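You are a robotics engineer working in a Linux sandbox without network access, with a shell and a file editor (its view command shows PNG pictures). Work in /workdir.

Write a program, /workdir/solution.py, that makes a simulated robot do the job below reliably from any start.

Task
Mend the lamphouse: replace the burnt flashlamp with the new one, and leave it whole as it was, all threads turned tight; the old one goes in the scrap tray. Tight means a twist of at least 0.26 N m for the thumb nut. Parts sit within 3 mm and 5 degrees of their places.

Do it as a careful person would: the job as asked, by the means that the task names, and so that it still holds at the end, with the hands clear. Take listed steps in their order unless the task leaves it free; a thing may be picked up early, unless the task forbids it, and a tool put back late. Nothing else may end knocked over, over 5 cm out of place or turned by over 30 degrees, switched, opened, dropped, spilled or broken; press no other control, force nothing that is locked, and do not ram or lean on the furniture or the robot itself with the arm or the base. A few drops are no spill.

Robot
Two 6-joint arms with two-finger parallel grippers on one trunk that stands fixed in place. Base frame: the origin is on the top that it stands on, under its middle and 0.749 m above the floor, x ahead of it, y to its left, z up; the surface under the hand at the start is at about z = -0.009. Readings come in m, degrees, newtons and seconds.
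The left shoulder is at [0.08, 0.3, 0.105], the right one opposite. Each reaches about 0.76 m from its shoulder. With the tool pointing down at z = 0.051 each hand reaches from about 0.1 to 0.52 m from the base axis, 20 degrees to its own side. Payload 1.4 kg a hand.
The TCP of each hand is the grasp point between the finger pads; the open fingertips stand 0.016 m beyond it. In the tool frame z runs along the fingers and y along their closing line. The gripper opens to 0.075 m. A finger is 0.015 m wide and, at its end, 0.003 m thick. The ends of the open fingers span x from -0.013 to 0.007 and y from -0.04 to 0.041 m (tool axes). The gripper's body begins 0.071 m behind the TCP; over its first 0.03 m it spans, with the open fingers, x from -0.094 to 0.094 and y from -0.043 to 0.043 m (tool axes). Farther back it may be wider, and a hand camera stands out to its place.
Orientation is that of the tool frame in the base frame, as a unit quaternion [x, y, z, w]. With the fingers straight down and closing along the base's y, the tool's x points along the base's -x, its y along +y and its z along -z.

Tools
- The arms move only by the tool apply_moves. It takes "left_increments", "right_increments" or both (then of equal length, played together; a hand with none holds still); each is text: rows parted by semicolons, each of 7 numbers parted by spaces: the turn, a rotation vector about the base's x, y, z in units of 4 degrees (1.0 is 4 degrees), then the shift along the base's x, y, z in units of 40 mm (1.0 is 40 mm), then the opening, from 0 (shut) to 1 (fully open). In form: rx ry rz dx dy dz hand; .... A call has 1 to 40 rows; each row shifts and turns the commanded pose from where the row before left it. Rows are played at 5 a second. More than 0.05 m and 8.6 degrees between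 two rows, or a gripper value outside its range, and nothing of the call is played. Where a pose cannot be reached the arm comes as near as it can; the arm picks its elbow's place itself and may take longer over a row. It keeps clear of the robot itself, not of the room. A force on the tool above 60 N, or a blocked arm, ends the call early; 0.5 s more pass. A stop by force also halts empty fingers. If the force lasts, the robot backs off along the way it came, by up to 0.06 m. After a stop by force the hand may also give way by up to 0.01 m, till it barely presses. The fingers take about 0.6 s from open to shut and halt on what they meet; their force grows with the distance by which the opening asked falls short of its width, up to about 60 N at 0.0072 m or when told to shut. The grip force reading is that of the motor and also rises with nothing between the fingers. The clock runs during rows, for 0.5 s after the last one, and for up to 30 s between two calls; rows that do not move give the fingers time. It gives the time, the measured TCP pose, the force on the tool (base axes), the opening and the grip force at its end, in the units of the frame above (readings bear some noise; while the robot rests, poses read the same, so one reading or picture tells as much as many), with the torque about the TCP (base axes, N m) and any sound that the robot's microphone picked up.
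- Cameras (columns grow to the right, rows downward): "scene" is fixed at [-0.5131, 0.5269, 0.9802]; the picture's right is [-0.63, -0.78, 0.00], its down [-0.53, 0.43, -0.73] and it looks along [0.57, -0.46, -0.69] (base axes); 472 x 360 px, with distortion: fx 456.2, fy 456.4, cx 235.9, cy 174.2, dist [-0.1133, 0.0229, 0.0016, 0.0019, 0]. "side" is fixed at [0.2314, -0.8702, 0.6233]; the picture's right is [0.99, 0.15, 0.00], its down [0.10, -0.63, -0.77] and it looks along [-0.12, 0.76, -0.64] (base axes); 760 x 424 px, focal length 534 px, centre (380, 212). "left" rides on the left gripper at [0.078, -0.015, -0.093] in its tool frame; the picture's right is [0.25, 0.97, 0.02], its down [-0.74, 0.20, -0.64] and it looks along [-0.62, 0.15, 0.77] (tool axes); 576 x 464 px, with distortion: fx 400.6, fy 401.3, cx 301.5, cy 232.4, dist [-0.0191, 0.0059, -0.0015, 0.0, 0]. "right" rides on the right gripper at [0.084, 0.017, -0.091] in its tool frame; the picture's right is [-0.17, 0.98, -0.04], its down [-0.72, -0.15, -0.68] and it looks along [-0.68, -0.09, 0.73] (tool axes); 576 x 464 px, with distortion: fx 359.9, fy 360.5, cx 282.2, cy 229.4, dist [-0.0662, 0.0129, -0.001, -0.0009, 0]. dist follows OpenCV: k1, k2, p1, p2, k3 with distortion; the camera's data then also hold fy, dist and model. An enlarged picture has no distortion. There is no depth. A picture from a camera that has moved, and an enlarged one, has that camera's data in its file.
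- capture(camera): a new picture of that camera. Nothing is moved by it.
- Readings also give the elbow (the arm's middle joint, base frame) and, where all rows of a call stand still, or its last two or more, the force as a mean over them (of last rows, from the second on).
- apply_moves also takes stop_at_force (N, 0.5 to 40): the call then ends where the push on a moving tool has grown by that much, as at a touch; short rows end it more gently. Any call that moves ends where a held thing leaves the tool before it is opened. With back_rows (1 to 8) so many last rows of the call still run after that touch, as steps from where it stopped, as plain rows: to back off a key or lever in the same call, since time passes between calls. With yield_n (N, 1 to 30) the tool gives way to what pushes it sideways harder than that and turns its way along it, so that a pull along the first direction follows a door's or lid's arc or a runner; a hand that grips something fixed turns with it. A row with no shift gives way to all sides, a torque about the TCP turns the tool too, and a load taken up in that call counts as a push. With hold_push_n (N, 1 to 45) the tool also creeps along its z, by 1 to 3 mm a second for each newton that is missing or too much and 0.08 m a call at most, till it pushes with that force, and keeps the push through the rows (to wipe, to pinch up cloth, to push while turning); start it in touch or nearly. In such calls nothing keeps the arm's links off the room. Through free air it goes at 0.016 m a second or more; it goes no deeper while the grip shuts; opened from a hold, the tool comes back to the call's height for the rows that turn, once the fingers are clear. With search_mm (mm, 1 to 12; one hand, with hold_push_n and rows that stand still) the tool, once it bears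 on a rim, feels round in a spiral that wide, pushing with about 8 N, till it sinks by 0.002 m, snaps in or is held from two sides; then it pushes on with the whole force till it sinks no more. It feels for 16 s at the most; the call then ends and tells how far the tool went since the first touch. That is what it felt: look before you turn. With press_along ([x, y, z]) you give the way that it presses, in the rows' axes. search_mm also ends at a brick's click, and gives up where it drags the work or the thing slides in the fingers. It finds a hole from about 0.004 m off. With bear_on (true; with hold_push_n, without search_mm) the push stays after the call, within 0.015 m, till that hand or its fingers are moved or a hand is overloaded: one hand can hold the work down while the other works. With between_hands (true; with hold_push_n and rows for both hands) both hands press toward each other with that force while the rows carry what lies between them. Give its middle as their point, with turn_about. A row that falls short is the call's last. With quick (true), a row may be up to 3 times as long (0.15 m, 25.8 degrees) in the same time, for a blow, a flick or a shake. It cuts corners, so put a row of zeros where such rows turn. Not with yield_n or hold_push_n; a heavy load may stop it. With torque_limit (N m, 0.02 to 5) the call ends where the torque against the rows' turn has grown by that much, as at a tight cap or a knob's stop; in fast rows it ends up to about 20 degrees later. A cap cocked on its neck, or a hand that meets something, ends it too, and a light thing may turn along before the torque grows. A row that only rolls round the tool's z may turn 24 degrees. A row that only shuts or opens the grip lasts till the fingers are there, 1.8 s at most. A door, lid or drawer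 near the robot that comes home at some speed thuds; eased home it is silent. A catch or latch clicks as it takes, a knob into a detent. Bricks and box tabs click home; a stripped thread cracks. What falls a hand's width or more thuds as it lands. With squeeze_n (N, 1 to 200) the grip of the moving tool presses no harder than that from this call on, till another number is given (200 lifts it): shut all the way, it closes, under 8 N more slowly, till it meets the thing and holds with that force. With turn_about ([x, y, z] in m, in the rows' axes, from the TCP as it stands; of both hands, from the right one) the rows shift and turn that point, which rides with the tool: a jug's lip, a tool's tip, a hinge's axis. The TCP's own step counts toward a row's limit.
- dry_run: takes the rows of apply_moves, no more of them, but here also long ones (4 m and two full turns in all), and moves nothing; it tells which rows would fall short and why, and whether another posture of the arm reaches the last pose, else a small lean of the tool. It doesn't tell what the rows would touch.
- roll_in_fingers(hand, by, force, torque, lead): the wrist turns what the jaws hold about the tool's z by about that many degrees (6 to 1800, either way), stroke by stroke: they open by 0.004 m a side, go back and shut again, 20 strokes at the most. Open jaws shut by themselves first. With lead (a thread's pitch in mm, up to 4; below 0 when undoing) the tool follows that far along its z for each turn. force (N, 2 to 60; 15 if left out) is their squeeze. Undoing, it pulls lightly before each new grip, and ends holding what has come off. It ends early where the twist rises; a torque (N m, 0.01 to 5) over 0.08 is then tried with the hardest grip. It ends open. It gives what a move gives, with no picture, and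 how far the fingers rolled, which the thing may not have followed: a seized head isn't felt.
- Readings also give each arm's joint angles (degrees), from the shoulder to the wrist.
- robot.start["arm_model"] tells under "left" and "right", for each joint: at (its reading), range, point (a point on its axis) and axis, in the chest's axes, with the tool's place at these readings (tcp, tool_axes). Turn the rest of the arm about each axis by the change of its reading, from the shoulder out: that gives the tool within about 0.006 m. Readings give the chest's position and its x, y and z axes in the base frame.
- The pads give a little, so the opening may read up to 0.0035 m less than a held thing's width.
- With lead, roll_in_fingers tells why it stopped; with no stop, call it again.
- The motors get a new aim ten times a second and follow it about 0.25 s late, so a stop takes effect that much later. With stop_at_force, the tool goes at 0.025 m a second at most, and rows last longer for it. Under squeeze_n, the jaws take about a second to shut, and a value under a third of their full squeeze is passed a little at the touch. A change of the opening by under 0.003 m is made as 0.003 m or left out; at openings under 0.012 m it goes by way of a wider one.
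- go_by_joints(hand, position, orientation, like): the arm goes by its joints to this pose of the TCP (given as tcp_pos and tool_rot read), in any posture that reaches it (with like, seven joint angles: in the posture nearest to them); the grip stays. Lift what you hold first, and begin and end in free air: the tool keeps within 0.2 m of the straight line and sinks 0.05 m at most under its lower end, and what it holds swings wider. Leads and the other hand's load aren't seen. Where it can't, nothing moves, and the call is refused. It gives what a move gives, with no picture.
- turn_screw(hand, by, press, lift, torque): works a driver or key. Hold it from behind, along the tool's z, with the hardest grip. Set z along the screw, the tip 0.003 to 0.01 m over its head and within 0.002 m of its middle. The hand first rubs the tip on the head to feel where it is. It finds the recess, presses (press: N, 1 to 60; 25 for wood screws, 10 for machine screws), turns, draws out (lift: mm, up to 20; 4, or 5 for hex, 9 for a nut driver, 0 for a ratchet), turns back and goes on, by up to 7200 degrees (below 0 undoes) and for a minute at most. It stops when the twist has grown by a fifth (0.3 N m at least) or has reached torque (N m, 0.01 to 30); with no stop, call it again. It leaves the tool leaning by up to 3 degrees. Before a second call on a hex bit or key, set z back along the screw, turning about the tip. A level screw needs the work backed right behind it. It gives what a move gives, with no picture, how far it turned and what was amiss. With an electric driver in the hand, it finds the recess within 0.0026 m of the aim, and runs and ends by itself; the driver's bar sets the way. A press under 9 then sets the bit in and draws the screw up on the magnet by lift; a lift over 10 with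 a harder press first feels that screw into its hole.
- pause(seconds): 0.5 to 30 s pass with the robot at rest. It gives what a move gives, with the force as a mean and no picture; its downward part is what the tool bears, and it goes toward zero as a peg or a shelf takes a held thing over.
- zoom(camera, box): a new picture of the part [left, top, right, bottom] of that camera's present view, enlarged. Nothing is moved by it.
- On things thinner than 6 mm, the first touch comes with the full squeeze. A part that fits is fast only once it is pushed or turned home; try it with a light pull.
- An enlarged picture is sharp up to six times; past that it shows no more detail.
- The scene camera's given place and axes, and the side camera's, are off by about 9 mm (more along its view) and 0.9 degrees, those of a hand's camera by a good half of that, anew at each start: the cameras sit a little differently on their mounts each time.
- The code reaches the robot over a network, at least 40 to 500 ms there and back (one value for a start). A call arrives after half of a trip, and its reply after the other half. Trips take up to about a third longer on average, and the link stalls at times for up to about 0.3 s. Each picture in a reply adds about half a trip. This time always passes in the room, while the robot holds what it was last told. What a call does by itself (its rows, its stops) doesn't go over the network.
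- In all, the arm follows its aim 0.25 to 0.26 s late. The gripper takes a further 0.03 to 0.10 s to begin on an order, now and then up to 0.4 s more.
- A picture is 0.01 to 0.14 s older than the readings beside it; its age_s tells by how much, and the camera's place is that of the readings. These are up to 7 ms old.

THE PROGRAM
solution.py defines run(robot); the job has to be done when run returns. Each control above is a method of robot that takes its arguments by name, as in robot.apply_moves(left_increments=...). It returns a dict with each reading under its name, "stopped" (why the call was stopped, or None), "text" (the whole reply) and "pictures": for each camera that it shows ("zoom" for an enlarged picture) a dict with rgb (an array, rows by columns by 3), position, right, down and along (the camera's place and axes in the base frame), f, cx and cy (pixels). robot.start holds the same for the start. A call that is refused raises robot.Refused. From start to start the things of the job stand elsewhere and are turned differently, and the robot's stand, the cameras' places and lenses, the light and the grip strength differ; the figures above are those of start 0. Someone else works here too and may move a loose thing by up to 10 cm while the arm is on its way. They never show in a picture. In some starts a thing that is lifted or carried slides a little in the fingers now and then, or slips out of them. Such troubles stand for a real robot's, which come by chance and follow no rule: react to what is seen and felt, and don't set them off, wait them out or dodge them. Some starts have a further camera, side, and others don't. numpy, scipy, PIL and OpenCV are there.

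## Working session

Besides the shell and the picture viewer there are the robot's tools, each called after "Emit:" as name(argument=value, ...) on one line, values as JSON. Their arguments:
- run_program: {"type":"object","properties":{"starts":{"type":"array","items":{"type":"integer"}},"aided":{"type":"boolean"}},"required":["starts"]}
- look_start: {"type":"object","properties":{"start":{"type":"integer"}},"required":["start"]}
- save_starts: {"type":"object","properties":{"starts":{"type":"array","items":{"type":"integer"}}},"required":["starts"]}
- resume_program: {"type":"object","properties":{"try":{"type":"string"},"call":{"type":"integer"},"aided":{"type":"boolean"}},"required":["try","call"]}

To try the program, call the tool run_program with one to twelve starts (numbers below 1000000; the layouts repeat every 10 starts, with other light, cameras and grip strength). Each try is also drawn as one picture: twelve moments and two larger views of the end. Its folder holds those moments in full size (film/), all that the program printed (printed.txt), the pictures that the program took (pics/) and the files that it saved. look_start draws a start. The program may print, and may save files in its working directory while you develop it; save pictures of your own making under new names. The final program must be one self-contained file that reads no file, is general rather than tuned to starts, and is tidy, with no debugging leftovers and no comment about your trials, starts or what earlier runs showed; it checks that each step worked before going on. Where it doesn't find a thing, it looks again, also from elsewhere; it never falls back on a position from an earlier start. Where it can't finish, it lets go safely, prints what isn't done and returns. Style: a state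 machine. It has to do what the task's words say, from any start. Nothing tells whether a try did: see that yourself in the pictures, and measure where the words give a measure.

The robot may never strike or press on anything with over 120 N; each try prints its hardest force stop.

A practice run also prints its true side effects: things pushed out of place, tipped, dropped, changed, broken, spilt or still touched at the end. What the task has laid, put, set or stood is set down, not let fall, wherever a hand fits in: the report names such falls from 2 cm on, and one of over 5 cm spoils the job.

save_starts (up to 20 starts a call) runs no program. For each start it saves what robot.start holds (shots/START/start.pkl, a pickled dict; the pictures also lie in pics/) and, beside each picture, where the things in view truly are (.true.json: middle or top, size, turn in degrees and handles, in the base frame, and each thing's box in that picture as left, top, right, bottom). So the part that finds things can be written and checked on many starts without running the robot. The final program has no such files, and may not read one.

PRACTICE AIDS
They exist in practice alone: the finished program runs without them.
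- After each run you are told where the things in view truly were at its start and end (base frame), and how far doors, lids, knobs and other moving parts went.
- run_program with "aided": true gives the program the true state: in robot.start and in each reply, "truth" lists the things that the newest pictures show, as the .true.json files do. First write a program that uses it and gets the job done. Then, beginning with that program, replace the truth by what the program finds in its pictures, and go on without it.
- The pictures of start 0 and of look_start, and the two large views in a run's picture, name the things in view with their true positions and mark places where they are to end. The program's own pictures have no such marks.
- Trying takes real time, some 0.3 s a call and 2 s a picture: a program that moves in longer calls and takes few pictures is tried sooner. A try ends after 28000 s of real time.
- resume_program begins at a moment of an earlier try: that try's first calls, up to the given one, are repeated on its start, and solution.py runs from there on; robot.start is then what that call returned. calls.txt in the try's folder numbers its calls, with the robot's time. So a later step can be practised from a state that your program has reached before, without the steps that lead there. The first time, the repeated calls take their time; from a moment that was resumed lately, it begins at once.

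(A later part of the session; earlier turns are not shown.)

```bash
cd /workdir && cat src/80_hands.py
```

```text
# ----------------------------------------------------------------------------- taking and placing parts

LAST_RESORT = 30
IN_SEAT = spread((0.7, 0.5, 0.2), (0.2, 0.2, 0.5))


class Hands:
    """Chooses grips, and takes parts from one place to another. It shuns the postures of earlier mishaps."""

    def __init__(self, room, eyes):
        self.room, self.eyes, self.belief = room, eyes, room.belief
        self.plots = {}
        self.mishaps = []
        self.balked = False

    def use(self, arm):
        self.room.make_way(arm)
        self.eyes.acquaint(arm)

    # Choosing

    def holds(self, part, leans=None):
        """Costs and poses in the tool's frame at which a part can be held, best with one end in the camera's view."""
        floor = self.belief.pose()[2, 3] + (0.003 if part.parent is self.room.tray else 0) - part.pose()[2, 3]
        end = part.solid.bounds()[1][0] * part.scale()
        ahead = 0.5 * max(end - 0.048, 0)
        along, lean = combinations([ahead, -0.6 * end, 0.6 * end] if ahead else [0],
                                   np.array(leans or ([0, -8, 8, -16, 16, -24, 24, -32, 32] if ahead else [0])) * DEG)
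        tips = max(part.tips * part.scale(), floor + 0.0008) + 0.007 * np.abs(lean)
        tool = raised(pose(np.outer(along, EX)), tips) @ spin(EY, lean) @ spin(EX, np.pi) @ pose(-FINGERTIP * EZ)
        return 2 * np.abs(lean) + 2 * LAST_RESORT * (along != ahead), inv(tool)

    def likenesses(self, part):
        """Costs and turns that leave a part as it lies. A lamp can be taken from aside too, best out of pockets."""
        rolls = np.array([0, -8, 8, -16, 16] if part in (self.room.old_lamp, self.room.new_lamp) else [0]) * DEG
        toll = 3 if part.parent in (self.room.cradle, self.room.body) else LAST_RESORT
        return np.repeat(toll * np.abs(rolls), len(part.turns)), np.vstack(part.turns @ spin(EX, rolls)[:, None])

    def strain(self, arm, part, hold, poses, on, laden=True):
        """How awkward it is to have a part at these poses on something; infinite where it can't be done."""
        tools = poses @ inv(hold)
        cost = np.full(len(tools), np.inf)
        reach = norm((tools[:, :3, 3] - arm.base)[:, :2])
        some = np.flatnonzero(reach < 0.62)
        if len(some):
            q = arm.solve(np.stack([tools[some], raised(tools[some], part.entry + 0.012)]))
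            leeway = arm.leeway(q).min(0)
            some, q, leeway = some[leeway > 1.5 * DEG], q[:, leeway > 1.5 * DEG], leeway[leeway > 1.5 * DEG]
        if len(some):
            skip = [part, self.room.other(arm)] + ([] if on is self.belief else self.room.pile(on))
            load = apply(hold, part.solid.frame(0.03) * part.scale()) if laden else np.zeros((0, 3))
            clear = self.room.clearance(arm, q, part.opening(), load, skip, False, 0.018 * (on is self.belief)).min(0)
            cost[some] = np.where(clear > -0.005, ramp(leeway, 8 * DEG, 0) + 4 * ramp(clear, 0.025, -0.002) ** 2
                                  + 6 * ramp(reach[some], 0.28, 0.6) ** 2, np.inf)
            cost[some] -= LAST_RESORT * (clear < -0.002) * clear / MM
            for which, posture in self.mishaps:
                cost[some] += 1.2 * (which is arm) * ramp(norm((q[0] - posture) * JOINT_EFFORT), 0.16, 0.06)
        return cost

    def place_pose(self, on, base):
        return self.belief.pose() @ base if on is self.belief else on.spot(base)

    def reversal(self, part, turns, on, bases):
        """For each turn and base, the cost of putting the hood or the plate back the other way round."""
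        one_way = on is self.room.body and part in (self.room.hood, self.room.plate)
        return LAST_RESORT * one_way * (np.outer((part.seat @ turns)[..., 0, 0], bases[:, 0, 0]) < 0)

    def plan(self, part, on, bases, costs, least=np.inf):
        """The best arm, turn of the part, hold and one of the bases to bring a part to; None if there is none."""
        best, (tolls, turns) = None, self.likenesses(part)
        costs = costs + self.reversal(part, turns, on, bases)
        for arm in self.room.arms:
            for cost, hold in zip(*self.holds(part)):
                cost = cost + tolls + (0 if arm in self.eyes.acquainted else 0.3)
                if cost.min() < least:
                    cost = cost + self.strain(arm, part, hold, part.pose() @ turns, part.parent, laden=False)
                if cost.min() < least:
                    cost = cost[:, None] + costs + self.strain(arm, part, hold, self.place_pose(on, bases), on)
                if cost.min() < least:
                    turn, base = np.unravel_index(cost.argmin(), cost.shape)
                    least, best = cost.min(), (arm, turns[turn], hold, bases[base])
        return best

    def parking(self, part):
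        """Poses on the bare table where a part has room, and their costs."""
        free = ndimage.binary_closing(self.eyes.bare, iterations=2)
        points = apply(self.belief.pose(), CHART[free] + 0.004 * EZ)
        apart = [thing.distance(points) - 0.012 * (thing is self.room.stand)
                 for thing in self.room.known([part]) if thing.parent is self.belief]
        apart += [other.solid.distance(apply(inv(self.belief.pose() @ base), points) / other.scale())
                  for other, base in self.plots.items() if other is not part and other.parent is self.room.body]
        free[free] = np.min(apart, 0) > 0.011
        space = ndimage.distance_transform_edt(free) * CELL
        high = part.solid.bounds()[1] * part.scale()
        cells = np.argwhere(space > high[1])
        if not len(cells):
            raise Trouble(f"the table has no room for the {part.name}")
        cells, yaws = self.belief.random.choice(cells, 30000), self.belief.random.uniform(0, TURN, 30000)
        spine = np.linspace(-1, 1, 15)[:, None, None] * (high[0] - 0.7 * high[1]) * rot(np.outer(yaws, EZ))[:, :2, 0]
        spare = ndimage.map_coordinates(space, (cells + spine / CELL).T, order=1).min(1) - high[1]
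        some = np.flatnonzero(spare > 0)[:400]
        if not len(some):
            raise Trouble(f"the table has no room for the {part.name}")
        bases = flat(CHART[tuple(cells[some].T)] + part.lift(), yaws[some])
        return bases, 2 * norm((bases - part.pose())[:, :2, 3]) + 0.8 * ramp(spare[some], 0.02, 0)

    def book(self, part):
        """Keeps a place on the table free for a part."""
        plan = self.plan(part, self.belief, *self.parking(part), LAST_RESORT)
        if plan:
            self.plots[part] = plan[3]

    # Moving

    def approach(self, arm, target, thing):
        """Takes the hand high over a pose at a thing, and makes sure that the thing is still there."""
        T = target()
        top = max([each.rim()[:, 2].max() for each in self.room.pile(thing)]) if thing else -np.inf
        height = max(top + FINGERTIP + 0.02 - T[2, 3], 0.035)
        over = arm.upward(T, height)[-1]
        self.room.go(arm, over)
        self.check_hold(arm)
        seen = not thing or self.eyes.look(arm, thing) or self.eyes.look(arm, thing, thing.rim())
        if not seen:
            self.refind(arm, thing)
        if norm((target() - T)[:2, 3]) > 0.015 or (np.abs(offset(T, target())[3:]) / DEG > (20, 20, 8)).any():
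            raise Trouble("the aim has moved")
        if not seen:
            self.room.make_way(arm)
            self.room.go(arm, over)

    def refind(self, arm, thing):
        if not self.eyes.inspect(arm, thing):
            lowest = thing.lowest()
            self.eyes.find(thing if lowest is not thing and self.eyes.inspect(arm, lowest) else lowest)

    @staticmethod
    def holding(arm, part):
        return (-0.021 if part.tilt else -0.0045) < arm.gap - part.width * part.scale() < 0.004

    def check_hold(self, arm):
        if arm.held and not self.holding(arm, arm.held):
            raise Trouble(f"the {arm.held.name} has slipped")

    def seek(self, arm):
        """Finds a part that has left the fingers: where it came from or was to go, or else on the table."""
        part, lost = arm.held, arm.held.pose()
        fallen = flat(lost[:3, 3] * (1, 1, 0) + part.lift(), bearing(lost[:, 0]))
        arm.held = None
        self.back_off(arm)
        for on, base in part.haunts[::-1] + [(self.belief, fallen)]:
            part.put(on, base, spread((4, 4, 2), (1, 2, 4)))
            if norm((part.pose() - lost)[:2, 3]) < 0.04 and self.eyes.study(arm, part):
                return
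        self.eyes.find(part)

    def straddle(self, arm, part, target):
        """Brings the open fingers to both sides of a part."""
        arm.asked = part.opening() + 0.012
        self.approach(arm, target, part)
        above = (part.solid.bounds()[1][2] - part.tips) * part.scale() + 0.004
        arm.asked = part.opening()
        arm.move(raised(target(), above))
        self.eyes.look(arm, part)
        arm.settle(raised(target(), above), within=2 * MM, tries=2)
        arm.steer(raised(target(), 0.004))
        self.eyes.look(arm, part)
        arm.settle(target(), within=0.6 * MM, tries=4)

    def clasp(self, arm, part):
        arm.grip(0, squeeze_n=part.squeeze)
        if not self.holding(arm, part):
            raise Trouble(f"the fingers didn't close on the {part.name}")

    def adopt(self, arm, part, turn, hold):
        """Believes from now on that a part, turned into its like, goes with the hand."""
        slid = offset(hold, inv(arm.pose()) @ part.pose() @ turn) * (1, 0, 1, 0, 1, 0)
        part.haunts, part.seat = [(part.parent, part.base)], part.seat @ spun_like(pose(), EZ, turn)
        part.put(arm, hold @ nudge(slid), spread((1.5, 0.5, 1.5 * part.sway), (1.5, 2 * part.sway, 0.7)))
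        arm.held = part

    def draw_up(self, arm, height, force):
        """Pulls straight up, with that force at most. Tells whether the hand rose."""
        start = arm.pose()
        for _ in range(25):
            risen, spare = arm.pose()[2, 3] - start[2, 3], force + arm.push()
            if risen > height:
                return True
            if spare < 1:
                break
            arm.steer(raised(start, risen + min(0.0015 * spare, 0.008)), free=False)
        arm.play([arm.q + arm.sag] * 2)
        return False

    def pick(self, arm, part, turn, hold):
        self.straddle(arm, part, lambda: part.pose() @ turn @ inv(hold))
        self.clasp(arm, part)
        guided = 0 if part.parent is self.belief and self.room.elbow_room(part) > 0.008 else part.entry
        self.adopt(arm, part, turn, hold)
        free = arm.pose()[2, 3] + guided + 0.004
        for force in (12, 15, 18):
            if self.draw_up(arm, free - arm.pose()[2, 3], force):
                break
            self.wriggle(arm, -5)
        else:
            part.put(*part.haunts[0], spread(2, 2))
            self.release(arm, part)
            raise Trouble(f"the {part.name} sticks")
        self.check_hold(arm)
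        self.eyes.look(arm)

    @staticmethod
    def wriggle(arm, push, strength=1.0):
        """Presses down with that force, while it nudges the held part to all sides and twists it."""
        angles = np.arange(12) * TURN / 6
        leads = [arm.lead_for((strength * np.cos(angle), strength * np.sin(angle), -push),
                              (0, 0, 0.25 * strength * np.sin(1.5 * angle))) for angle in angles]
        arm.play(arm.q + arm.sag + np.array(leads + 2 * [arm.lead_for(-push * EZ)]))

    @staticmethod
    def touch_down(arm, target):
        """Lowers the hand toward a pose till it bears on something. Tells how far above the pose that is."""
        gliding = max(arm.push(), 1.0)
        for _ in range(20 + int((arm.pose() - target)[2, 3] / 0.003)):
            above = arm.pose()[2, 3] - target[2, 3]
            if arm.push() > gliding + 3 or above < -0.008:
                break
            arm.steer(raised(target, above - 0.003), free=False)
        return arm.pose()[2, 3] - target[2, 3]

    def lay(self, arm, target):
        """Sets the held part down on something flat. If it bears early twice running, it is the hold that is askew."""
        arm.move(raised(target(), 0.016))
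        self.eyes.look(arm)
        arm.steer(raised(target(), 0.01))
        self.balked = self.touch_down(arm, target()) > 0.0075 and not self.balked
        if self.balked:
            raise Trouble(f"the {arm.held.name} came down on something")

    def insert(self, arm, target):
        """Lowers the held part into its guides. Where it is caught, it tries again a little aside."""
        part, body = arm.held, self.room.body
        entry = part.entry * part.scale()
        arm.move(raised(target(), entry + 0.012))
        self.eyes.look(arm, body)
        for attempt in range(14):
            aside = pose(0.5 * MM * np.sqrt(max(attempt - 1, 0)) * rot(2.4 * attempt * EZ)[0])
            arm.steer(raised(aside @ target(), entry + 0.006))
            self.eyes.look(arm, body)
            self.eyes.look(arm, body, self.near_end(arm))
            for height in (0.004, 0.003, 0.002):
                arm.settle(raised(aside @ target(), entry + height), within=0.4 * MM, tries=2)
            if norm((arm.pose() - aside @ target())[:2, 3]) > 0.006:
                raise Trouble(f"the {part.name} is caught beside its place")
            above = self.touch_down(arm, aside @ target())
            for _ in range(3):
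                if above > 0.002:
                    self.wriggle(arm, 2)
                    before, above = above, self.touch_down(arm, raised(arm.pose(), target()[2, 3] - arm.pose()[2, 3]))
                    if above > before - 0.002:
                        break
            self.check_hold(arm)
            part.doubt((1, 0.1, 1.5 * part.sway), (1, 3 * part.sway, 0.3))
            self.eyes.look(arm, body)
            rim = part.rim()
            miss = rim - apply(target() @ inv(arm.pose()), rim)
            if miss[:, 2].max() < 0.0035 and norm(miss[:, :2]).max() < 0.0055:
                return
            arm.move(raised(target(), entry + 0.012), pace=0.005)
        raise Trouble(f"the {part.name} doesn't go into its place")

    @staticmethod
    def near_end(arm):
        """Points around the end of the held part that the camera sees best."""
        rim = arm.held.rim(0.005)
        ahead = apply(inv(arm.pose()), rim)[:, 0]
        return surroundings(rim[ahead > min(ahead.max(), 0.06) - 0.03])

    def release(self, arm, part):
        """Takes the strain off, opens the fingers and draws them up."""
        arm.play([arm.q + arm.sag + arm.lead_for(-EZ)] * 2)
        width, T = arm.gap, arm.pose()
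        arm.play([arm.q + arm.sag] * 3, [width + 0.004, part.opening(), part.opening()])
        arm.held = None
        arm.follow(arm.upward(T, 0.035))

    def let_sink(self, arm, part):
        """Draws the fingers off a part on its edge so that the upper one helps it over, and sees how it ends up."""
        arm.play([arm.q + arm.sag] * 3, arm.gap + 0.008)
        arm.held = None
        arm.move(arm.pose() @ pose((0, -0.03 * arm.pose()[2, 1], -0.035)), pace=0.004)
        self.eyes.find(part)

    def back_off(self, arm):
        """Takes a hand up from wherever a step has left it; an empty one opens first."""
        if not arm.held:
            arm.play([arm.q + arm.sag] * 2, min(arm.gap + 0.015, OPEN))
        if arm.pose()[2, 3] < 0.12:
            arm.follow(arm.upward(arm.pose(), min(0.135 - arm.pose()[2, 3], 0.05)))

    def place(self, arm, on, base):
        part = arm.held
        part.haunts.append((on, base))

        def target():
            return self.place_pose(on, base) @ part.tipped(part.tilt) @ inv(arm.hold())

        self.approach(arm, target, None if on is self.belief else on)
        if on is self.room.body:
            self.insert(arm, target)
            part.put(on, base, spread(1.5, (1, 1.5, 1.5)))
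        else:
            self.lay(arm, target)
            part.put(on, base, spread((4, 4, 0.3 if on is self.belief else 3), (0.2, 0.2, 4)))
        if part.tilt:
            self.let_sink(arm, part)
            return
        self.release(arm, part)
        if not (self.eyes.look(arm, part) or self.eyes.inspect(arm, part)):
            self.refind(arm, part)
            raise Trouble(f"the {part.name} isn't where it was put")

    def deliver(self, arm, on, bases, costs):
        """Puts what a hand holds at one of these places. Tells whether it reaches any."""
        part = arm.held
        costs = costs + self.reversal(part, pose(), on, bases)
        costs = costs + self.strain(arm, part, arm.hold(), self.place_pose(on, bases) @ part.tipped(part.tilt), on)
        if costs.min() < LAST_RESORT:
            self.place(arm, on, bases[costs.argmin()])
        return costs.min() < LAST_RESORT

    def set_aside(self, arm):
        if not self.deliver(arm, self.belief, *self.parking(arm.held)):
            raise Trouble(f"the {arm.name} reaches no place for the {arm.held.name}")

    def abandon(self, arm):
        """Lowers what a hand holds onto whatever lies below, and lets go."""
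        part = arm.held
        self.touch_down(arm, raised(arm.pose(), self.belief.pose()[2, 3] - part.rim()[:, 2].min()))
        part.tilt = 0
        part.put(self.belief, inv(self.belief.pose()) @ part.pose(), spread(4, 4))
        self.release(arm, part)

    def tip_back(self, part):
        """Turns a part that has fallen over toward its foot, at a place from where it can be taken again."""
        def strain(arm, hold, poses, laden=True):
            return self.strain(arm, part, hold, poses, self.belief, laden)

        def hold_at(tilt, yaw, lean):
            tool = spin(EZ, yaw) @ spin(EY, lean) @ downward((FINGERTIP - 0.004) * EZ, 0)
            return inv(pose(part.middle()) @ spin(EX, -tilt) @ tool)

        best, least, (bases, costs) = None, np.inf, self.parking(part)
        places, turns = self.belief.pose() @ bases, part.turns if part.tilt > 170 * DEG else part.turns[:1]
        ways = [(arm, *heave) for arm in self.room.arms for heave in part.heaves]
        costs += 2 * np.min([strain(arm, hold_at(0, yaw, lean), places) for arm, yaw, lean, swing in ways if swing], 0)
        for arm, yaw, lean, swing in ways:
            hold, tilt = hold_at(part.tilt, yaw, lean), part.tilt - np.clip(part.tilt, -swing, swing)
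            taking = strain(arm, hold, part.pose() @ turns, laden=False)
            if np.isfinite(taking.min()):
                whole = taking.min() + 6 * abs(tilt) + costs + strain(arm, hold, places @ part.tipped(tilt))
                if whole.min() < least:
                    least, best = whole.min(), (arm, turns[taking.argmin()], hold, bases[whole.argmin()], tilt)
        if best is None:
            raise Trouble(f"no hand can stand the {part.name} up")
        arm, turn, hold, base, tilt = best
        self.use(arm)
        self.pick(arm, part, turn, hold)
        part.tilt = tilt
        self.place(arm, self.belief, base)

    def stand_up(self, part):
        for _ in range(5):
            if part.tilt:
                self.tip_back(part)
        if part.tilt:
            raise Trouble(f"the {part.name} doesn't stand up")

    def bring(self, part, on, bases, costs=0):
        """Takes a part to one of these places, by way of the table if no hand reaches both ends."""
        if part.parent in self.room.arms:
            if not part.tilt and self.deliver(part.parent, on, bases, costs):
                return
            self.set_aside(part.parent)
        self.stand_up(part)
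        plan = self.plan(part, on, bases, costs, LAST_RESORT)
        if plan is None and on is not self.belief:
            stops, _ = self.parking(part)
            middle = (part.pose() + self.place_pose(on, bases[0]))[:2, 3] / 2
            self.bring(part, self.belief, stops, 12 * norm(stops[:, :2, 3] - middle))
        plan = plan or self.plan(part, on, bases, costs)
        if plan is None:
            raise Trouble(f"no hand can bring the {part.name} there")
        arm, turn, hold, base = plan
        self.use(arm)
        self.pick(arm, part, turn, hold)
        self.place(arm, on, base)
```

```bash
cd /workdir && cat src/50_arm.py src/60_room.py
```

```text
# ----------------------------------------------------------------------------- the arms

OPEN = 0.075
FINGERTIP = 0.0202


class Arm:
    """One arm. A read pose is what its motors tell; pose() is where the fingers are believed to be.

    The joints are soft and have friction, so they come to rest short of their aim."""

    TO_FINGERS = pose((0, 0.0005, -0.0034))
    SLACK = np.array([0.18, 0, 0, 0.05, 0.08, 0.05]) * DEG
    PLAY = np.array([0.12, 0.06, 0.06, 0.12, 0.12, 0.12]) * DEG
    STIFFNESS = np.array([80, 80, 80, 10, 10, 10])
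    WOBBLE = spread(0.25, 0.06)

    def __init__(self, robot, belief, side):
        self.robot, self.belief, self.side, self.name = robot, belief, side, side + " hand"
        model = robot.start["arm_model"][side]
        self.joints = [k for k, axis in enumerate(model["axis"]) if np.any(axis)]
        chest = np.array(robot.start["chest position"]).round(3)
        self.axes = unit(np.array(model["axis"])[self.joints])
        self.points = np.array(model["point"])[self.joints] + chest
        self.origin = np.array(model["at"])[self.joints] * DEG
        self.limits = np.array(model["range"])[self.joints] * DEG
        self.tool = pose(model["tcp"] + chest, Rotation.from_matrix(np.array(model["tool_axes"]).T).as_matrix())
        self.base = self.points[0] * (1, 1, 0)
        self.zero_slot = belief.add(np.array([1.5, 1, 1, 2, 2, 2]) * DEG)
        self.gain_slot = belief.add([0.005, 0.015, 0.015, 0.015, 0.008, 0.003])
        self.slack_slot = belief.add(np.array([0.06, 0.03, 0.03, 0.07, 0.07, 0.07]) * DEG)
        self.base_slot = belief.add(spread((1, 1, 3), 0.15))
        self.tool_slot = belief.add(spread(1, 0.15))
        self.play_slot = belief.add(self.PLAY)
        self.wobble_slot = belief.add(self.WOBBLE)
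        self.q, self.heading, self.sag, self.held = self.origin, np.zeros(6), np.zeros(6), None
        self.take(robot.start)
        self.aim, self.asked = self.q, self.gap
        self.reaim()
        self.camera = Camera(robot, belief, side, self)

    # Where things are for given joint angles

    def links(self, q):
        """How each link has moved from its place in the arm's model."""
        R = rot((q - self.origin)[..., None] * self.axes)
        moved = pose(self.points - (R @ self.points[..., None])[..., 0], R)
        for k in range(1, 6):
            moved[..., k, :, :] = moved[..., k - 1, :, :] @ moved[..., k, :, :]
        return moved

    def true_links(self, x=None, q=None):
        q, value = self.q if q is None else q, self.belief.value
        true = (q + value(self.zero_slot, x) + value(self.gain_slot, x) * (q - self.origin) + value(self.play_slot, x)
                - (self.SLACK + value(self.slack_slot, x)) * self.heading)
        foot = pose(self.base) @ nudge(value(self.base_slot, x)) @ pose(-self.base)
        return foot[..., None, :, :] @ self.links(true)

    def read_pose(self, q):
        return self.links(q)[..., -1, :, :] @ self.tool

    def fingers(self, x=None):
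        value = self.belief.value
        return self.tool @ self.TO_FINGERS @ nudge(value(self.tool_slot, x) + value(self.wobble_slot, x))

    def pose(self, x=None, q=None):
        return self.true_links(x, q)[..., -1, :, :] @ self.fingers(x)

    placed = pose

    def levers(self, links):
        """For each joint, how the tool shifts and turns with it."""
        axes = (links[..., :3, :3] @ self.axes[..., None])[..., 0]
        points = (links[..., :3, :3] @ self.points[..., None])[..., 0] + links[..., :3, 3]
        return np.concatenate([np.cross(axes, (links[..., -1:, :, :] @ self.tool)[..., :3, 3] - points), axes], -1)

    def solve(self, target, q=None, read=False):
        """The joint readings that bring the fingers to poses; far beyond the limits where there are none."""
        if q is None:
            way, sense = bearing(target[..., :3, 3] - self.base), self.axes[0, 2]
            roll = wrap(bearing(target[..., 0]) - way - np.pi)
            q = np.stack(np.broadcast_arrays(sense * way, 0.2, 1.7, 1.2, np.pi / 2, -sense * roll), -1)
        tool = self.tool if read else self.fingers()
        for _ in range(14):
            links = self.links(q) if read else self.true_links(q=q)
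            T = links[..., -1, :, :] @ tool
            miss = np.concatenate([(target - T)[..., :3, 3], rotvec(target @ inv(T))], -1)
            there = np.abs(miss).max(-1, keepdims=True) < 2e-5
            if there.all():
                break
            J = self.levers(links)
            step = np.linalg.solve(J @ J.swapaxes(-1, -2) + 1e-6 * np.eye(6), J @ miss[..., None])[..., 0]
            q = q + step / np.maximum(1, np.abs(step).max(-1, keepdims=True) / 0.5)
        return np.where(there, q, TURN)

    def leeway(self, q):
        """The angle that is left to the nearest joint limit."""
        return np.minimum(q - self.limits[:, 0], self.limits[:, 1] - q).min(-1)

    def within_limits(self, q, margin):
        return np.clip(q, self.limits[:, 0] + margin, self.limits[:, 1] - margin)

    def limb(self, q, link, count):
        """Points along the upper arm (link 1) or the forearm (link 2)."""
        return apply(self.true_links(q=q)[..., link, :, :], np.linspace(*self.points[link:link + 2], count))

    def forearm(self, q):
        """The centres of balls that cover the forearm and the wrist's motor."""
        motor = apply(self.true_links(q=q)[..., 3, :, :], self.points[4:5])
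        return np.concatenate([self.limb(q, 2, 6), motor], -2)

    def balls(self, gap=None):
        return hand_balls(max(self.gap, self.asked) if gap is None else gap, self.camera.mount[1, 3])

    def bulk(self, q, gap=None):
        """The centres and radii of balls that cover the hand and the arm."""
        balls = self.balls(gap)
        centres = np.concatenate([apply(self.pose(q=q), balls[:, :3]), self.limb(q, 1, 6), self.forearm(q)], -2)
        return centres, np.pad(balls[:, 3], (0, 13), constant_values=0.045)

    def hold(self):
        """The pose of the held thing in the tool's frame."""
        return inv(self.pose()) @ self.held.pose()

    def lead_for(self, force, torque=(0, 0, 0), q=None):
        """How far the aim has to lead for the tool to press in this way."""
        return self.levers(self.true_links(q=q)) @ np.concatenate([force, torque]) / self.STIFFNESS

    def push(self):
        """The force with which the joints press the tool down, friction included."""
        return -np.linalg.solve(self.levers(self.true_links()), self.STIFFNESS * (self.aim - self.q - self.sag))[2]

    # Readings

    def note(self, read):
        self.passes(self.solve(read, self.q, read=True))

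    def passes(self, q):
        self.heading = np.clip(self.heading + (q - self.q) / (0.2 * DEG), -1, 1)
        self.q = q

    def take(self, reply, lead_in=None):
        """Takes in the readings of a reply; lead_in is the way that the joints last went."""
        def reading(name):
            return reply[f"{self.side}_{name}"]

        q = self.solve(pose(reading("tcp_pos"), Rotation.from_quat(reading("tool_rot")).as_matrix()),
                       np.array(reading("joint angles"))[self.joints] * DEG, read=True)
        keep = 0.95 * np.exp(-np.abs(q - self.q).max() / (25 * DEG))
        self.belief.loosen(self.play_slot, self.PLAY * np.sqrt(1 - keep ** 2), keep)
        self.belief.loosen(self.wobble_slot, self.WOBBLE * np.sqrt(1 - keep ** 2), keep)
        self.belief.loosen(self.zero_slot, np.full(6, 0.005 * DEG))
        if lead_in is not None:
            self.passes(q - lead_in)
        self.passes(q)
        self.gap, self.twist = reading("finger_gap"), reading("ft_torque")[2]
        self.solid = finger_shape(self.gap)

    # Moves

    def rows(self, aims, gaps):
        """The text for rows of joint angles and openings, from the present aim on."""
        T = self.read_pose(np.vstack([self.aim, aims]))
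        rows = np.column_stack([rotvec(T[1:] @ inv(T[:-1])) / (4 * DEG), np.diff(T[:, :3, 3], axis=0) / 0.04,
                                np.clip(np.broadcast_to(gaps, len(aims)) / OPEN, 0, 1)])
        return {f"{self.side}_increments": "; ".join(" ".join(f"{v:.5f}" for v in row) for row in rows)}

    def play(self, aims, gaps=None, **options):
        """Plays rows of joint angles and openings. Tells why the robot stopped, or None."""
        aims = self.within_limits(np.array(aims), 0.6 * DEG)
        gaps = np.full(len(aims), self.asked if gaps is None else gaps, float)
        jump = offset(self.read_pose(self.aim), self.read_pose(aims[0])) / (3 if options.get("quick") else 1)
        more = int(max(norm(jump[:3]) / 0.045, norm(jump[3:]) / (8 * DEG)))
        aims = np.vstack([np.linspace(self.aim, aims[0], more + 2)[1:-1], aims])
        gaps = np.pad(gaps, (more, 0), constant_values=self.asked)
        for first in range(0, len(aims), 40):
            some = slice(first, first + 40)
            reply = self.robot.apply_moves(**self.rows(aims[some], gaps[some]), **options)
            last_way = aims[some][-1] - aims[some][-4:][0]
            self.take(reply, last_way * (np.abs(last_way) > DEG))
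            self.aim, self.asked = aims[some][-1], gaps[some][-1]
            if reply["stopped"] or any("out of reach" in key for key in reply):
                self.aim, self.adrift = self.q, True
                return reply["stopped"] or "out of reach"
        return None

    def refuses(self, path):
        """Whether the robot would fall short anywhere along a path of joint angles."""
        reply = self.robot.dry_run(**self.rows(path[::-1][::len(path) // 40 + 1][::-1], self.asked))
        return any("fall short" in key for key in reply)

    def reaim(self):
        """In free air: tells the robot the aim anew, as stops and rows that fall short set its own one off."""
        angles = np.zeros(7)
        angles[self.joints] = self.aim / DEG
        self.adrift, here = False, self.read_pose(self.aim)
        try:
            self.take(self.robot.go_by_joints(hand=self.side, position=here[:3, 3].tolist(), like=angles.tolist(),
                                              orientation=Rotation.from_matrix(here[:3, :3]).as_quat().tolist()))
        except self.robot.Refused:
            self.adrift = True

    def trace(self, poses):
        """Joint angles along poses of the fingers."""
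        path = self.solve(poses)
        if self.leeway(path).min() < -DEG:
            raise Trouble(f"the {self.name} can't reach")
        return path

    def upward(self, start, height):
        """Joint angles on the way straight up from a pose; the tool leans where the wrist can't keep it as it is."""
        poses = between(start, raised(start, height), 0.008)
        for _ in range(5):
            path = self.solve(poses)
            near = self.leeway(path) > -25 * DEG
            if not near.any():
                raise Trouble(f"the {self.name} can't reach")
            path = self.within_limits(path[near], 2 * DEG)
            poses = pose(poses[near, :3, 3], self.pose(q=path)[:, :3, :3])
        return path

    def follow(self, path, **options):
        """Goes along joint angles through free air."""
        fading = np.clip(1 - np.arange(1, len(path) + 1) / 3, 0, 1)[:, None]
        aims = path + self.sag + fading * (self.aim - self.q - self.sag)
        stopped = self.play(np.vstack([aims, path[-1] + self.sag]), **options)
        if stopped:
            raise Trouble(f"the {self.name} was stopped: {stopped}")

    def move(self, target, pace=0.015, **options):
        """Goes straight to a pose, by pace metres a row."""
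        self.follow(self.trace(between(self.pose(), target, pace)), **options)

    def steer(self, target, pace=0.005, free=True):
        """Goes straight to a pose and keeps the aim ahead by what the joints lag.

        In free air, a joint that has to turn back is relieved of its lead at once."""
        path = self.trace(between(self.pose(), target, pace, 4 * DEG))
        lead, miss = self.aim - self.q, path[-1] - self.q
        if free:
            lead = np.where((miss * (lead - self.sag) < 0) & (np.abs(miss) > 0.04 * DEG), self.sag, lead)
        stopped = self.play(np.vstack([path, path[-1]]) + np.clip(lead, -3.5 * DEG, 3.5 * DEG))
        if stopped:
            raise Trouble(f"the {self.name} was stopped: {stopped}")

    def settle(self, target, within=0.5 * MM, tries=6):
        """In free air: creeps on against the joints' friction till the fingers are over or at the target."""
        for _ in range(tries):
            miss = offset(self.pose(), target) * (1, 1, 0.5, 0.03, 0.04, 0.08)
            if max(norm(miss[:3]), norm(miss[3:])) < within:
                return
            self.steer(target)

    def grip(self, gap, **options):
        self.play([self.aim] * 2, gap, **options)


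# ----------------------------------------------------------------------------- the room and ways through it

JOINT_EFFORT = np.array([0.3, 0.3, 0.3, 0.15, 0.15, 0.08])


class Room:
    """The arms and all things, with the means to move among them."""

    def __init__(self, robot):
        self.belief = belief = Belief()
        self.arms = [Arm(robot, belief, side) for side in ("left", "right")]
        self.camera = Camera(robot, belief, "scene")
        size = belief.add([0.06])
        self.stand = Thing(belief, "stand", stand_shape(), belief.add([0]))
        self.leaflet = Thing(belief, "leaflet", leaflet_shape(), belief.add([0.01, 0.03, 0.02]))
        self.tray = Thing(belief, "scrap tray", tray_shape(), belief.add([0.025, 0.018, 0.02]), (RED, 180, 102, 18))
        self.cradle = Thing(belief, "lamp cradle", cradle_shape(), size, (BLUE, 140, 50, 7))
        self.body = Thing(belief, "lamphouse", body_shape(), size, (ORANGE, 200, 46, 70))
        self.old_lamp, self.new_lamp = [
            Part(belief, which + " flashlamp", lamp_shape(), size, (PLAIN, 120, 12, 6),
                 seat=LAMP_Z * EZ, entry=0.007, width=0.010, tips=-0.009, squeeze=12, sway=0.4)
            for which in ("burnt", "new")]
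        self.hood = Part(belief, "reflector hood", hood_shape(), size, (GOLD, 146, 40, 18),
                         seat=HOOD_Z * EZ, entry=0.018, width=0.0337, tips=0.005, squeeze=35)
        self.plate = Part(belief, "clamp plate", plate_shape(), size, (ORANGE, 200, 46, 8),
                          seat=PLATE_Z * EZ, entry=STUD_TOP - PLATE_Z, width=0.0438, tips=0.0008, squeeze=45)
        self.nuts = [
            Part(belief, which + " thumb nut", nut_shape(), size, (DARK, 26, 26, 12), seat=(x, 0, NUT_Z + THREAD),
                 entry=STUD_TOP - NUT_Z - THREAD, width=0.0274, tips=0.003, squeeze=200, round_about=True)
            for which, x in (("first", -STUD_X), ("second", STUD_X))]
        self.hood.rests = np.array([(0, 0), (0, 90), (0, -90), (0, 180)]) * DEG
        self.hood.heaves = np.transpose(combinations([0, 180], [0, -14, 14, -28, 28], [0, 35, 45])) * DEG
        for nut in self.nuts:
            nut.rests = np.array([(0, 0), (0, 180), *zip(*combinations(range(0, 360, 30), [41, 90]))]) * DEG
            nut.heaves = np.array([(90, -33, 73), (-90, 40, 73), (90, 0, 41), (90, -20, 41), (-90, 20, 41),
                                   *zip(*combinations(range(0, 360, 15), [0, -25, 25], [0]))]) * DEG
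        self.things = [self.stand, self.leaflet, self.tray, self.cradle, self.body, self.old_lamp, self.new_lamp,
                       self.hood, self.plate, *self.nuts]
        self.working, self.bracing, self.slippery = self.arms[0], None, False
        self.stand.put(belief, pose(0.007 * EZ), spread(0, 0))
        self.postures = {arm: self.sample_postures(arm) for arm in self.arms}

    def known(self, skip=()):
        return [thing for thing in self.things if thing.lowest().parent and thing not in skip]

    def other(self, arm):
        return self.arms[arm is self.arms[0]]

    def screens(self, skip=()):
        return self.known(skip) + [arm for arm in self.arms if arm not in skip]

    def pile(self, thing):
        """The thing with all that it lies on or under."""
        return [other for other in self.things if other.lowest() is thing.lowest()]

    def outside(self, points, things):
        """How far points lie outside the area between the robot, these things and the table beside the leaflet."""
        corners = [thing.rim() for thing in things if thing.parent is self.belief and thing is not self.stand]
        if self.leaflet.parent:
            corners.append(apply(self.leaflet.pose(), self.leaflet.solid.frame() * (1.9, 0.8, 0)))
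        sides = ConvexHull(np.vstack(corners + [arm.base for arm in self.arms] + [-0.03 * EX])[:, :2]).equations
        return (points[..., :2] @ sides[:, :2].T + sides[:, 2]).max(-1)

    def likely(self, thing):
        """Whether a thing is supposed to be near the others, and not where one of them is."""
        others = self.known(self.pile(thing))
        core = apply(thing.placed(), thing.solid.frame() * (0.8, 0.6, 0)) + 0.004 * EZ
        return self.outside(core, others).min() < 0.2 and all(other.distance(core).min() > 0 for other in others)

    def elbow_room(self, part):
        """How far a part keeps from all other things."""
        return min(other.distance(part.rim(0.002)).min() for other in self.known([part]))

    @staticmethod
    def blind_spots(arm):
        """The pixels of a hand's camera that the fingers and their load cover."""
        lens, back = arm.camera.lens, inv(arm.camera.pose())
        pixels = np.stack(np.meshgrid(*[np.arange(3.5, size, 8) for size in lens.size]), -1)
        depth, _ = first_hit([(own.solid, back @ own.placed()) for own in (arm, arm.held) if own], lens.rays(pixels))
        covered = ndimage.binary_dilation(np.isfinite(depth).reshape(pixels.shape[:2]))
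        return cv2.resize(covered.astype(np.uint8), lens.size.tolist()) > 0

    def sample_postures(self, arm, count=3000):
        """Joint angles with the hand all over the table, pointing down or leaning outward."""
        way, reach, height, roll = self.belief.random.uniform((-115 * DEG, 0.13, 0.05, -112 * DEG),
                                                              (115 * DEG, 0.48, 0.21, 112 * DEG), (count, 4)).T
        places = arm.base + np.column_stack([reach * np.cos(way), reach * np.sin(way), height])
        q = arm.solve(downward(places, way + np.pi + roll), read=True)
        return arm.within_limits(q[arm.leeway(q) > -12 * DEG], 3 * DEG)

    def roaming(self, arm):
        """The postures that keep a hand in its own work area, as unknown things may stand around that."""
        places = arm.read_pose(self.postures[arm])[:, :3, 3]
        return self.postures[arm][self.outside(places, []) < 1.2 * places[:, 2] - 0.075]

    def clearance(self, arm, q, gap=None, load=None, skip=(), table=True, shy=0.0):
        """For rows of joint angles, how far the hand, the forearm and a load keep from everything.

        load is points in the tool's frame; left out, it is the thing that the hand holds. The robot's
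        own stand counts as nearer by shy."""
        if load is None:
            load = apply(inv(arm.pose()), arm.held.rim()) if arm.held else np.zeros((0, 3))
        balls = np.vstack([arm.balls(gap), np.pad(load, ((0, 0), (0, 1)))])
        centres, radii = apply(arm.pose(q=q), balls[:, :3]), balls[:, 3]
        shoulder, elbow = np.split(arm.limb(q, 1, 2), 2, -2)
        bone = elbow - shoulder
        along = np.clip(((centres - shoulder) * bone).sum(-1) / (bone * bone).sum(-1), 0, 1)
        least = (norm(centres - shoulder - along[..., None] * bone) - radii - 0.036).min(-1)
        centres, radii = np.concatenate([centres, arm.forearm(q)], -2), np.pad(radii, (0, 7), constant_values=0.045)
        other = self.other(arm)
        theirs, sizes = other.bulk(other.q)
        points = centres.reshape(-1, 3)
        apart = points[:, 2] - self.belief.pose()[2, 3] if table else np.ones(len(points))
        near = ((points > theirs.min(0) - 0.15) & (points < theirs.max(0) + 0.15)).all(1) & (other not in skip)
        apart[near] = np.minimum(apart[near], (cdist(points[near], theirs) - sizes).min(1) - 0.01)
        berths = {self.leaflet: 0.004, self.stand: 0.004 + shy * (radii > 0)}
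        apart = apart.reshape(centres.shape[:-1])
        for thing in self.known([*skip, arm.held]):
            apart = np.minimum(apart, thing.distance(points).reshape(apart.shape) - berths.get(thing, 0))
        return np.minimum(least, (apart - radii).min(-1))

    @staticmethod
    def stretch(arm, a, b):
        """Rows of joint angles from a to b, without a."""
        T = arm.read_pose(np.linspace(a, b, 6))
        step = offset(T[:-1], T[1:])
        count = int(5 * max(norm(step[:, :3]).max() / 0.022, norm(step[:, 3:]).max() / (7 * DEG))) + 1
        return np.linspace(a, b, count + 1)[1:]

    def route(self, arm, goal, margin):
        """Rows of joint angles to a goal, by a short way that keeps well clear and carries a load low."""
        ends = np.array([arm.q, goal])
        at_ends = self.clearance(arm, ends)
        if at_ends[1] < -0.003:
            raise Trouble(f"there is no room for the {arm.name}")
        margin = min(margin, at_ends.min() - 0.002)
        postures = self.belief.random.permutation(self.roaming(arm))[:700]
        lifted = np.vstack([arm.solve(raised(arm.pose(q=ends), height), ends) for height in (0.02, 0.045, 0.08)])
        nodes = np.vstack([arm.within_limits(lifted[arm.leeway(lifted) > -15 * DEG], 2 * DEG), postures])
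        nodes = np.vstack([ends, nodes[self.clearance(arm, nodes) > margin + 0.004]])
        length = cdist(nodes * JOINT_EFFORT, nodes * JOINT_EFFORT)
        height = arm.read_pose(nodes)[:, 2, 3]
        cost = length * (1 + (3 * (height + height[:, None]) if arm.held else 0)) + 0.03
        checked = np.eye(len(nodes), dtype=bool)
        for attempt in range(400):
            if attempt == 40:
                cost[(length > 0.22) & ~checked] = np.inf
            before = dijkstra(cost, indices=1, return_predecessors=True)[1]
            way = [0]
            while way[-1] > 1 or len(way) == 1:
                way.append(before[way[-1]])
            if way[-1] < 0:
                break
            legs = {(a, b): self.stretch(arm, nodes[a], nodes[b]) for a, b in zip(way, way[1:])}
            if all(checked[leg] for leg in legs):
                return np.vstack(list(legs.values()))
            for (a, b), rows in legs.items():
                if not checked[a, b]:
                    clear = self.clearance(arm, np.linspace(nodes[a], nodes[b], 2 * len(rows) + 1))
                    toll = np.inf if clear.min() < margin else 4 * ramp(clear, 0.03, 0).mean() * length[a, b]
                    cost[a, b] = cost[b, a] = cost[a, b] + toll
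                    checked[a, b] = checked[b, a] = True
        raise Trouble(f"there is no free way for the {arm.name}")

    def go(self, arm, goal):
        """Takes an arm through free air to these joint angles."""
        if arm.adrift:
            arm.reaim()
        for margin in (0.01, 0.016, 0.024):
            path = self.route(arm, goal, margin)
            if not arm.refuses(path):
                arm.follow(path)
                arm.reaim()
                arm.sag += 0.15 * (np.clip(arm.aim - arm.q, -2 * DEG, 2 * DEG) - arm.sag)
                return
        raise Trouble(f"the {arm.name} would meet the robot itself")

    def rest(self, arm):
        """Folds an arm away on its own side."""
        way, reach = combinations(np.arange(0, 100, 10) * DEG, [0.19, 0.23, 0.28])
        turned = way * np.sign(arm.base[1])
        places = arm.base + np.column_stack([reach * np.cos(turned), reach * np.sin(turned), 0.165 + 0 * way])
        q = arm.within_limits(arm.solve(downward(places, turned + np.pi), read=True), 3 * DEG)
        goal = q[np.argmax(np.minimum(self.clearance(arm, q), 0.035) - 0.01 * np.abs(way - 60 * DEG) - 0.05 * reach)]
        if np.abs(goal - arm.q).max() > 12 * DEG:
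            self.go(arm, goal)

    def make_way(self, arm):
        self.working = arm
        if self.other(arm) is not self.bracing:
            self.rest(self.other(arm))
```

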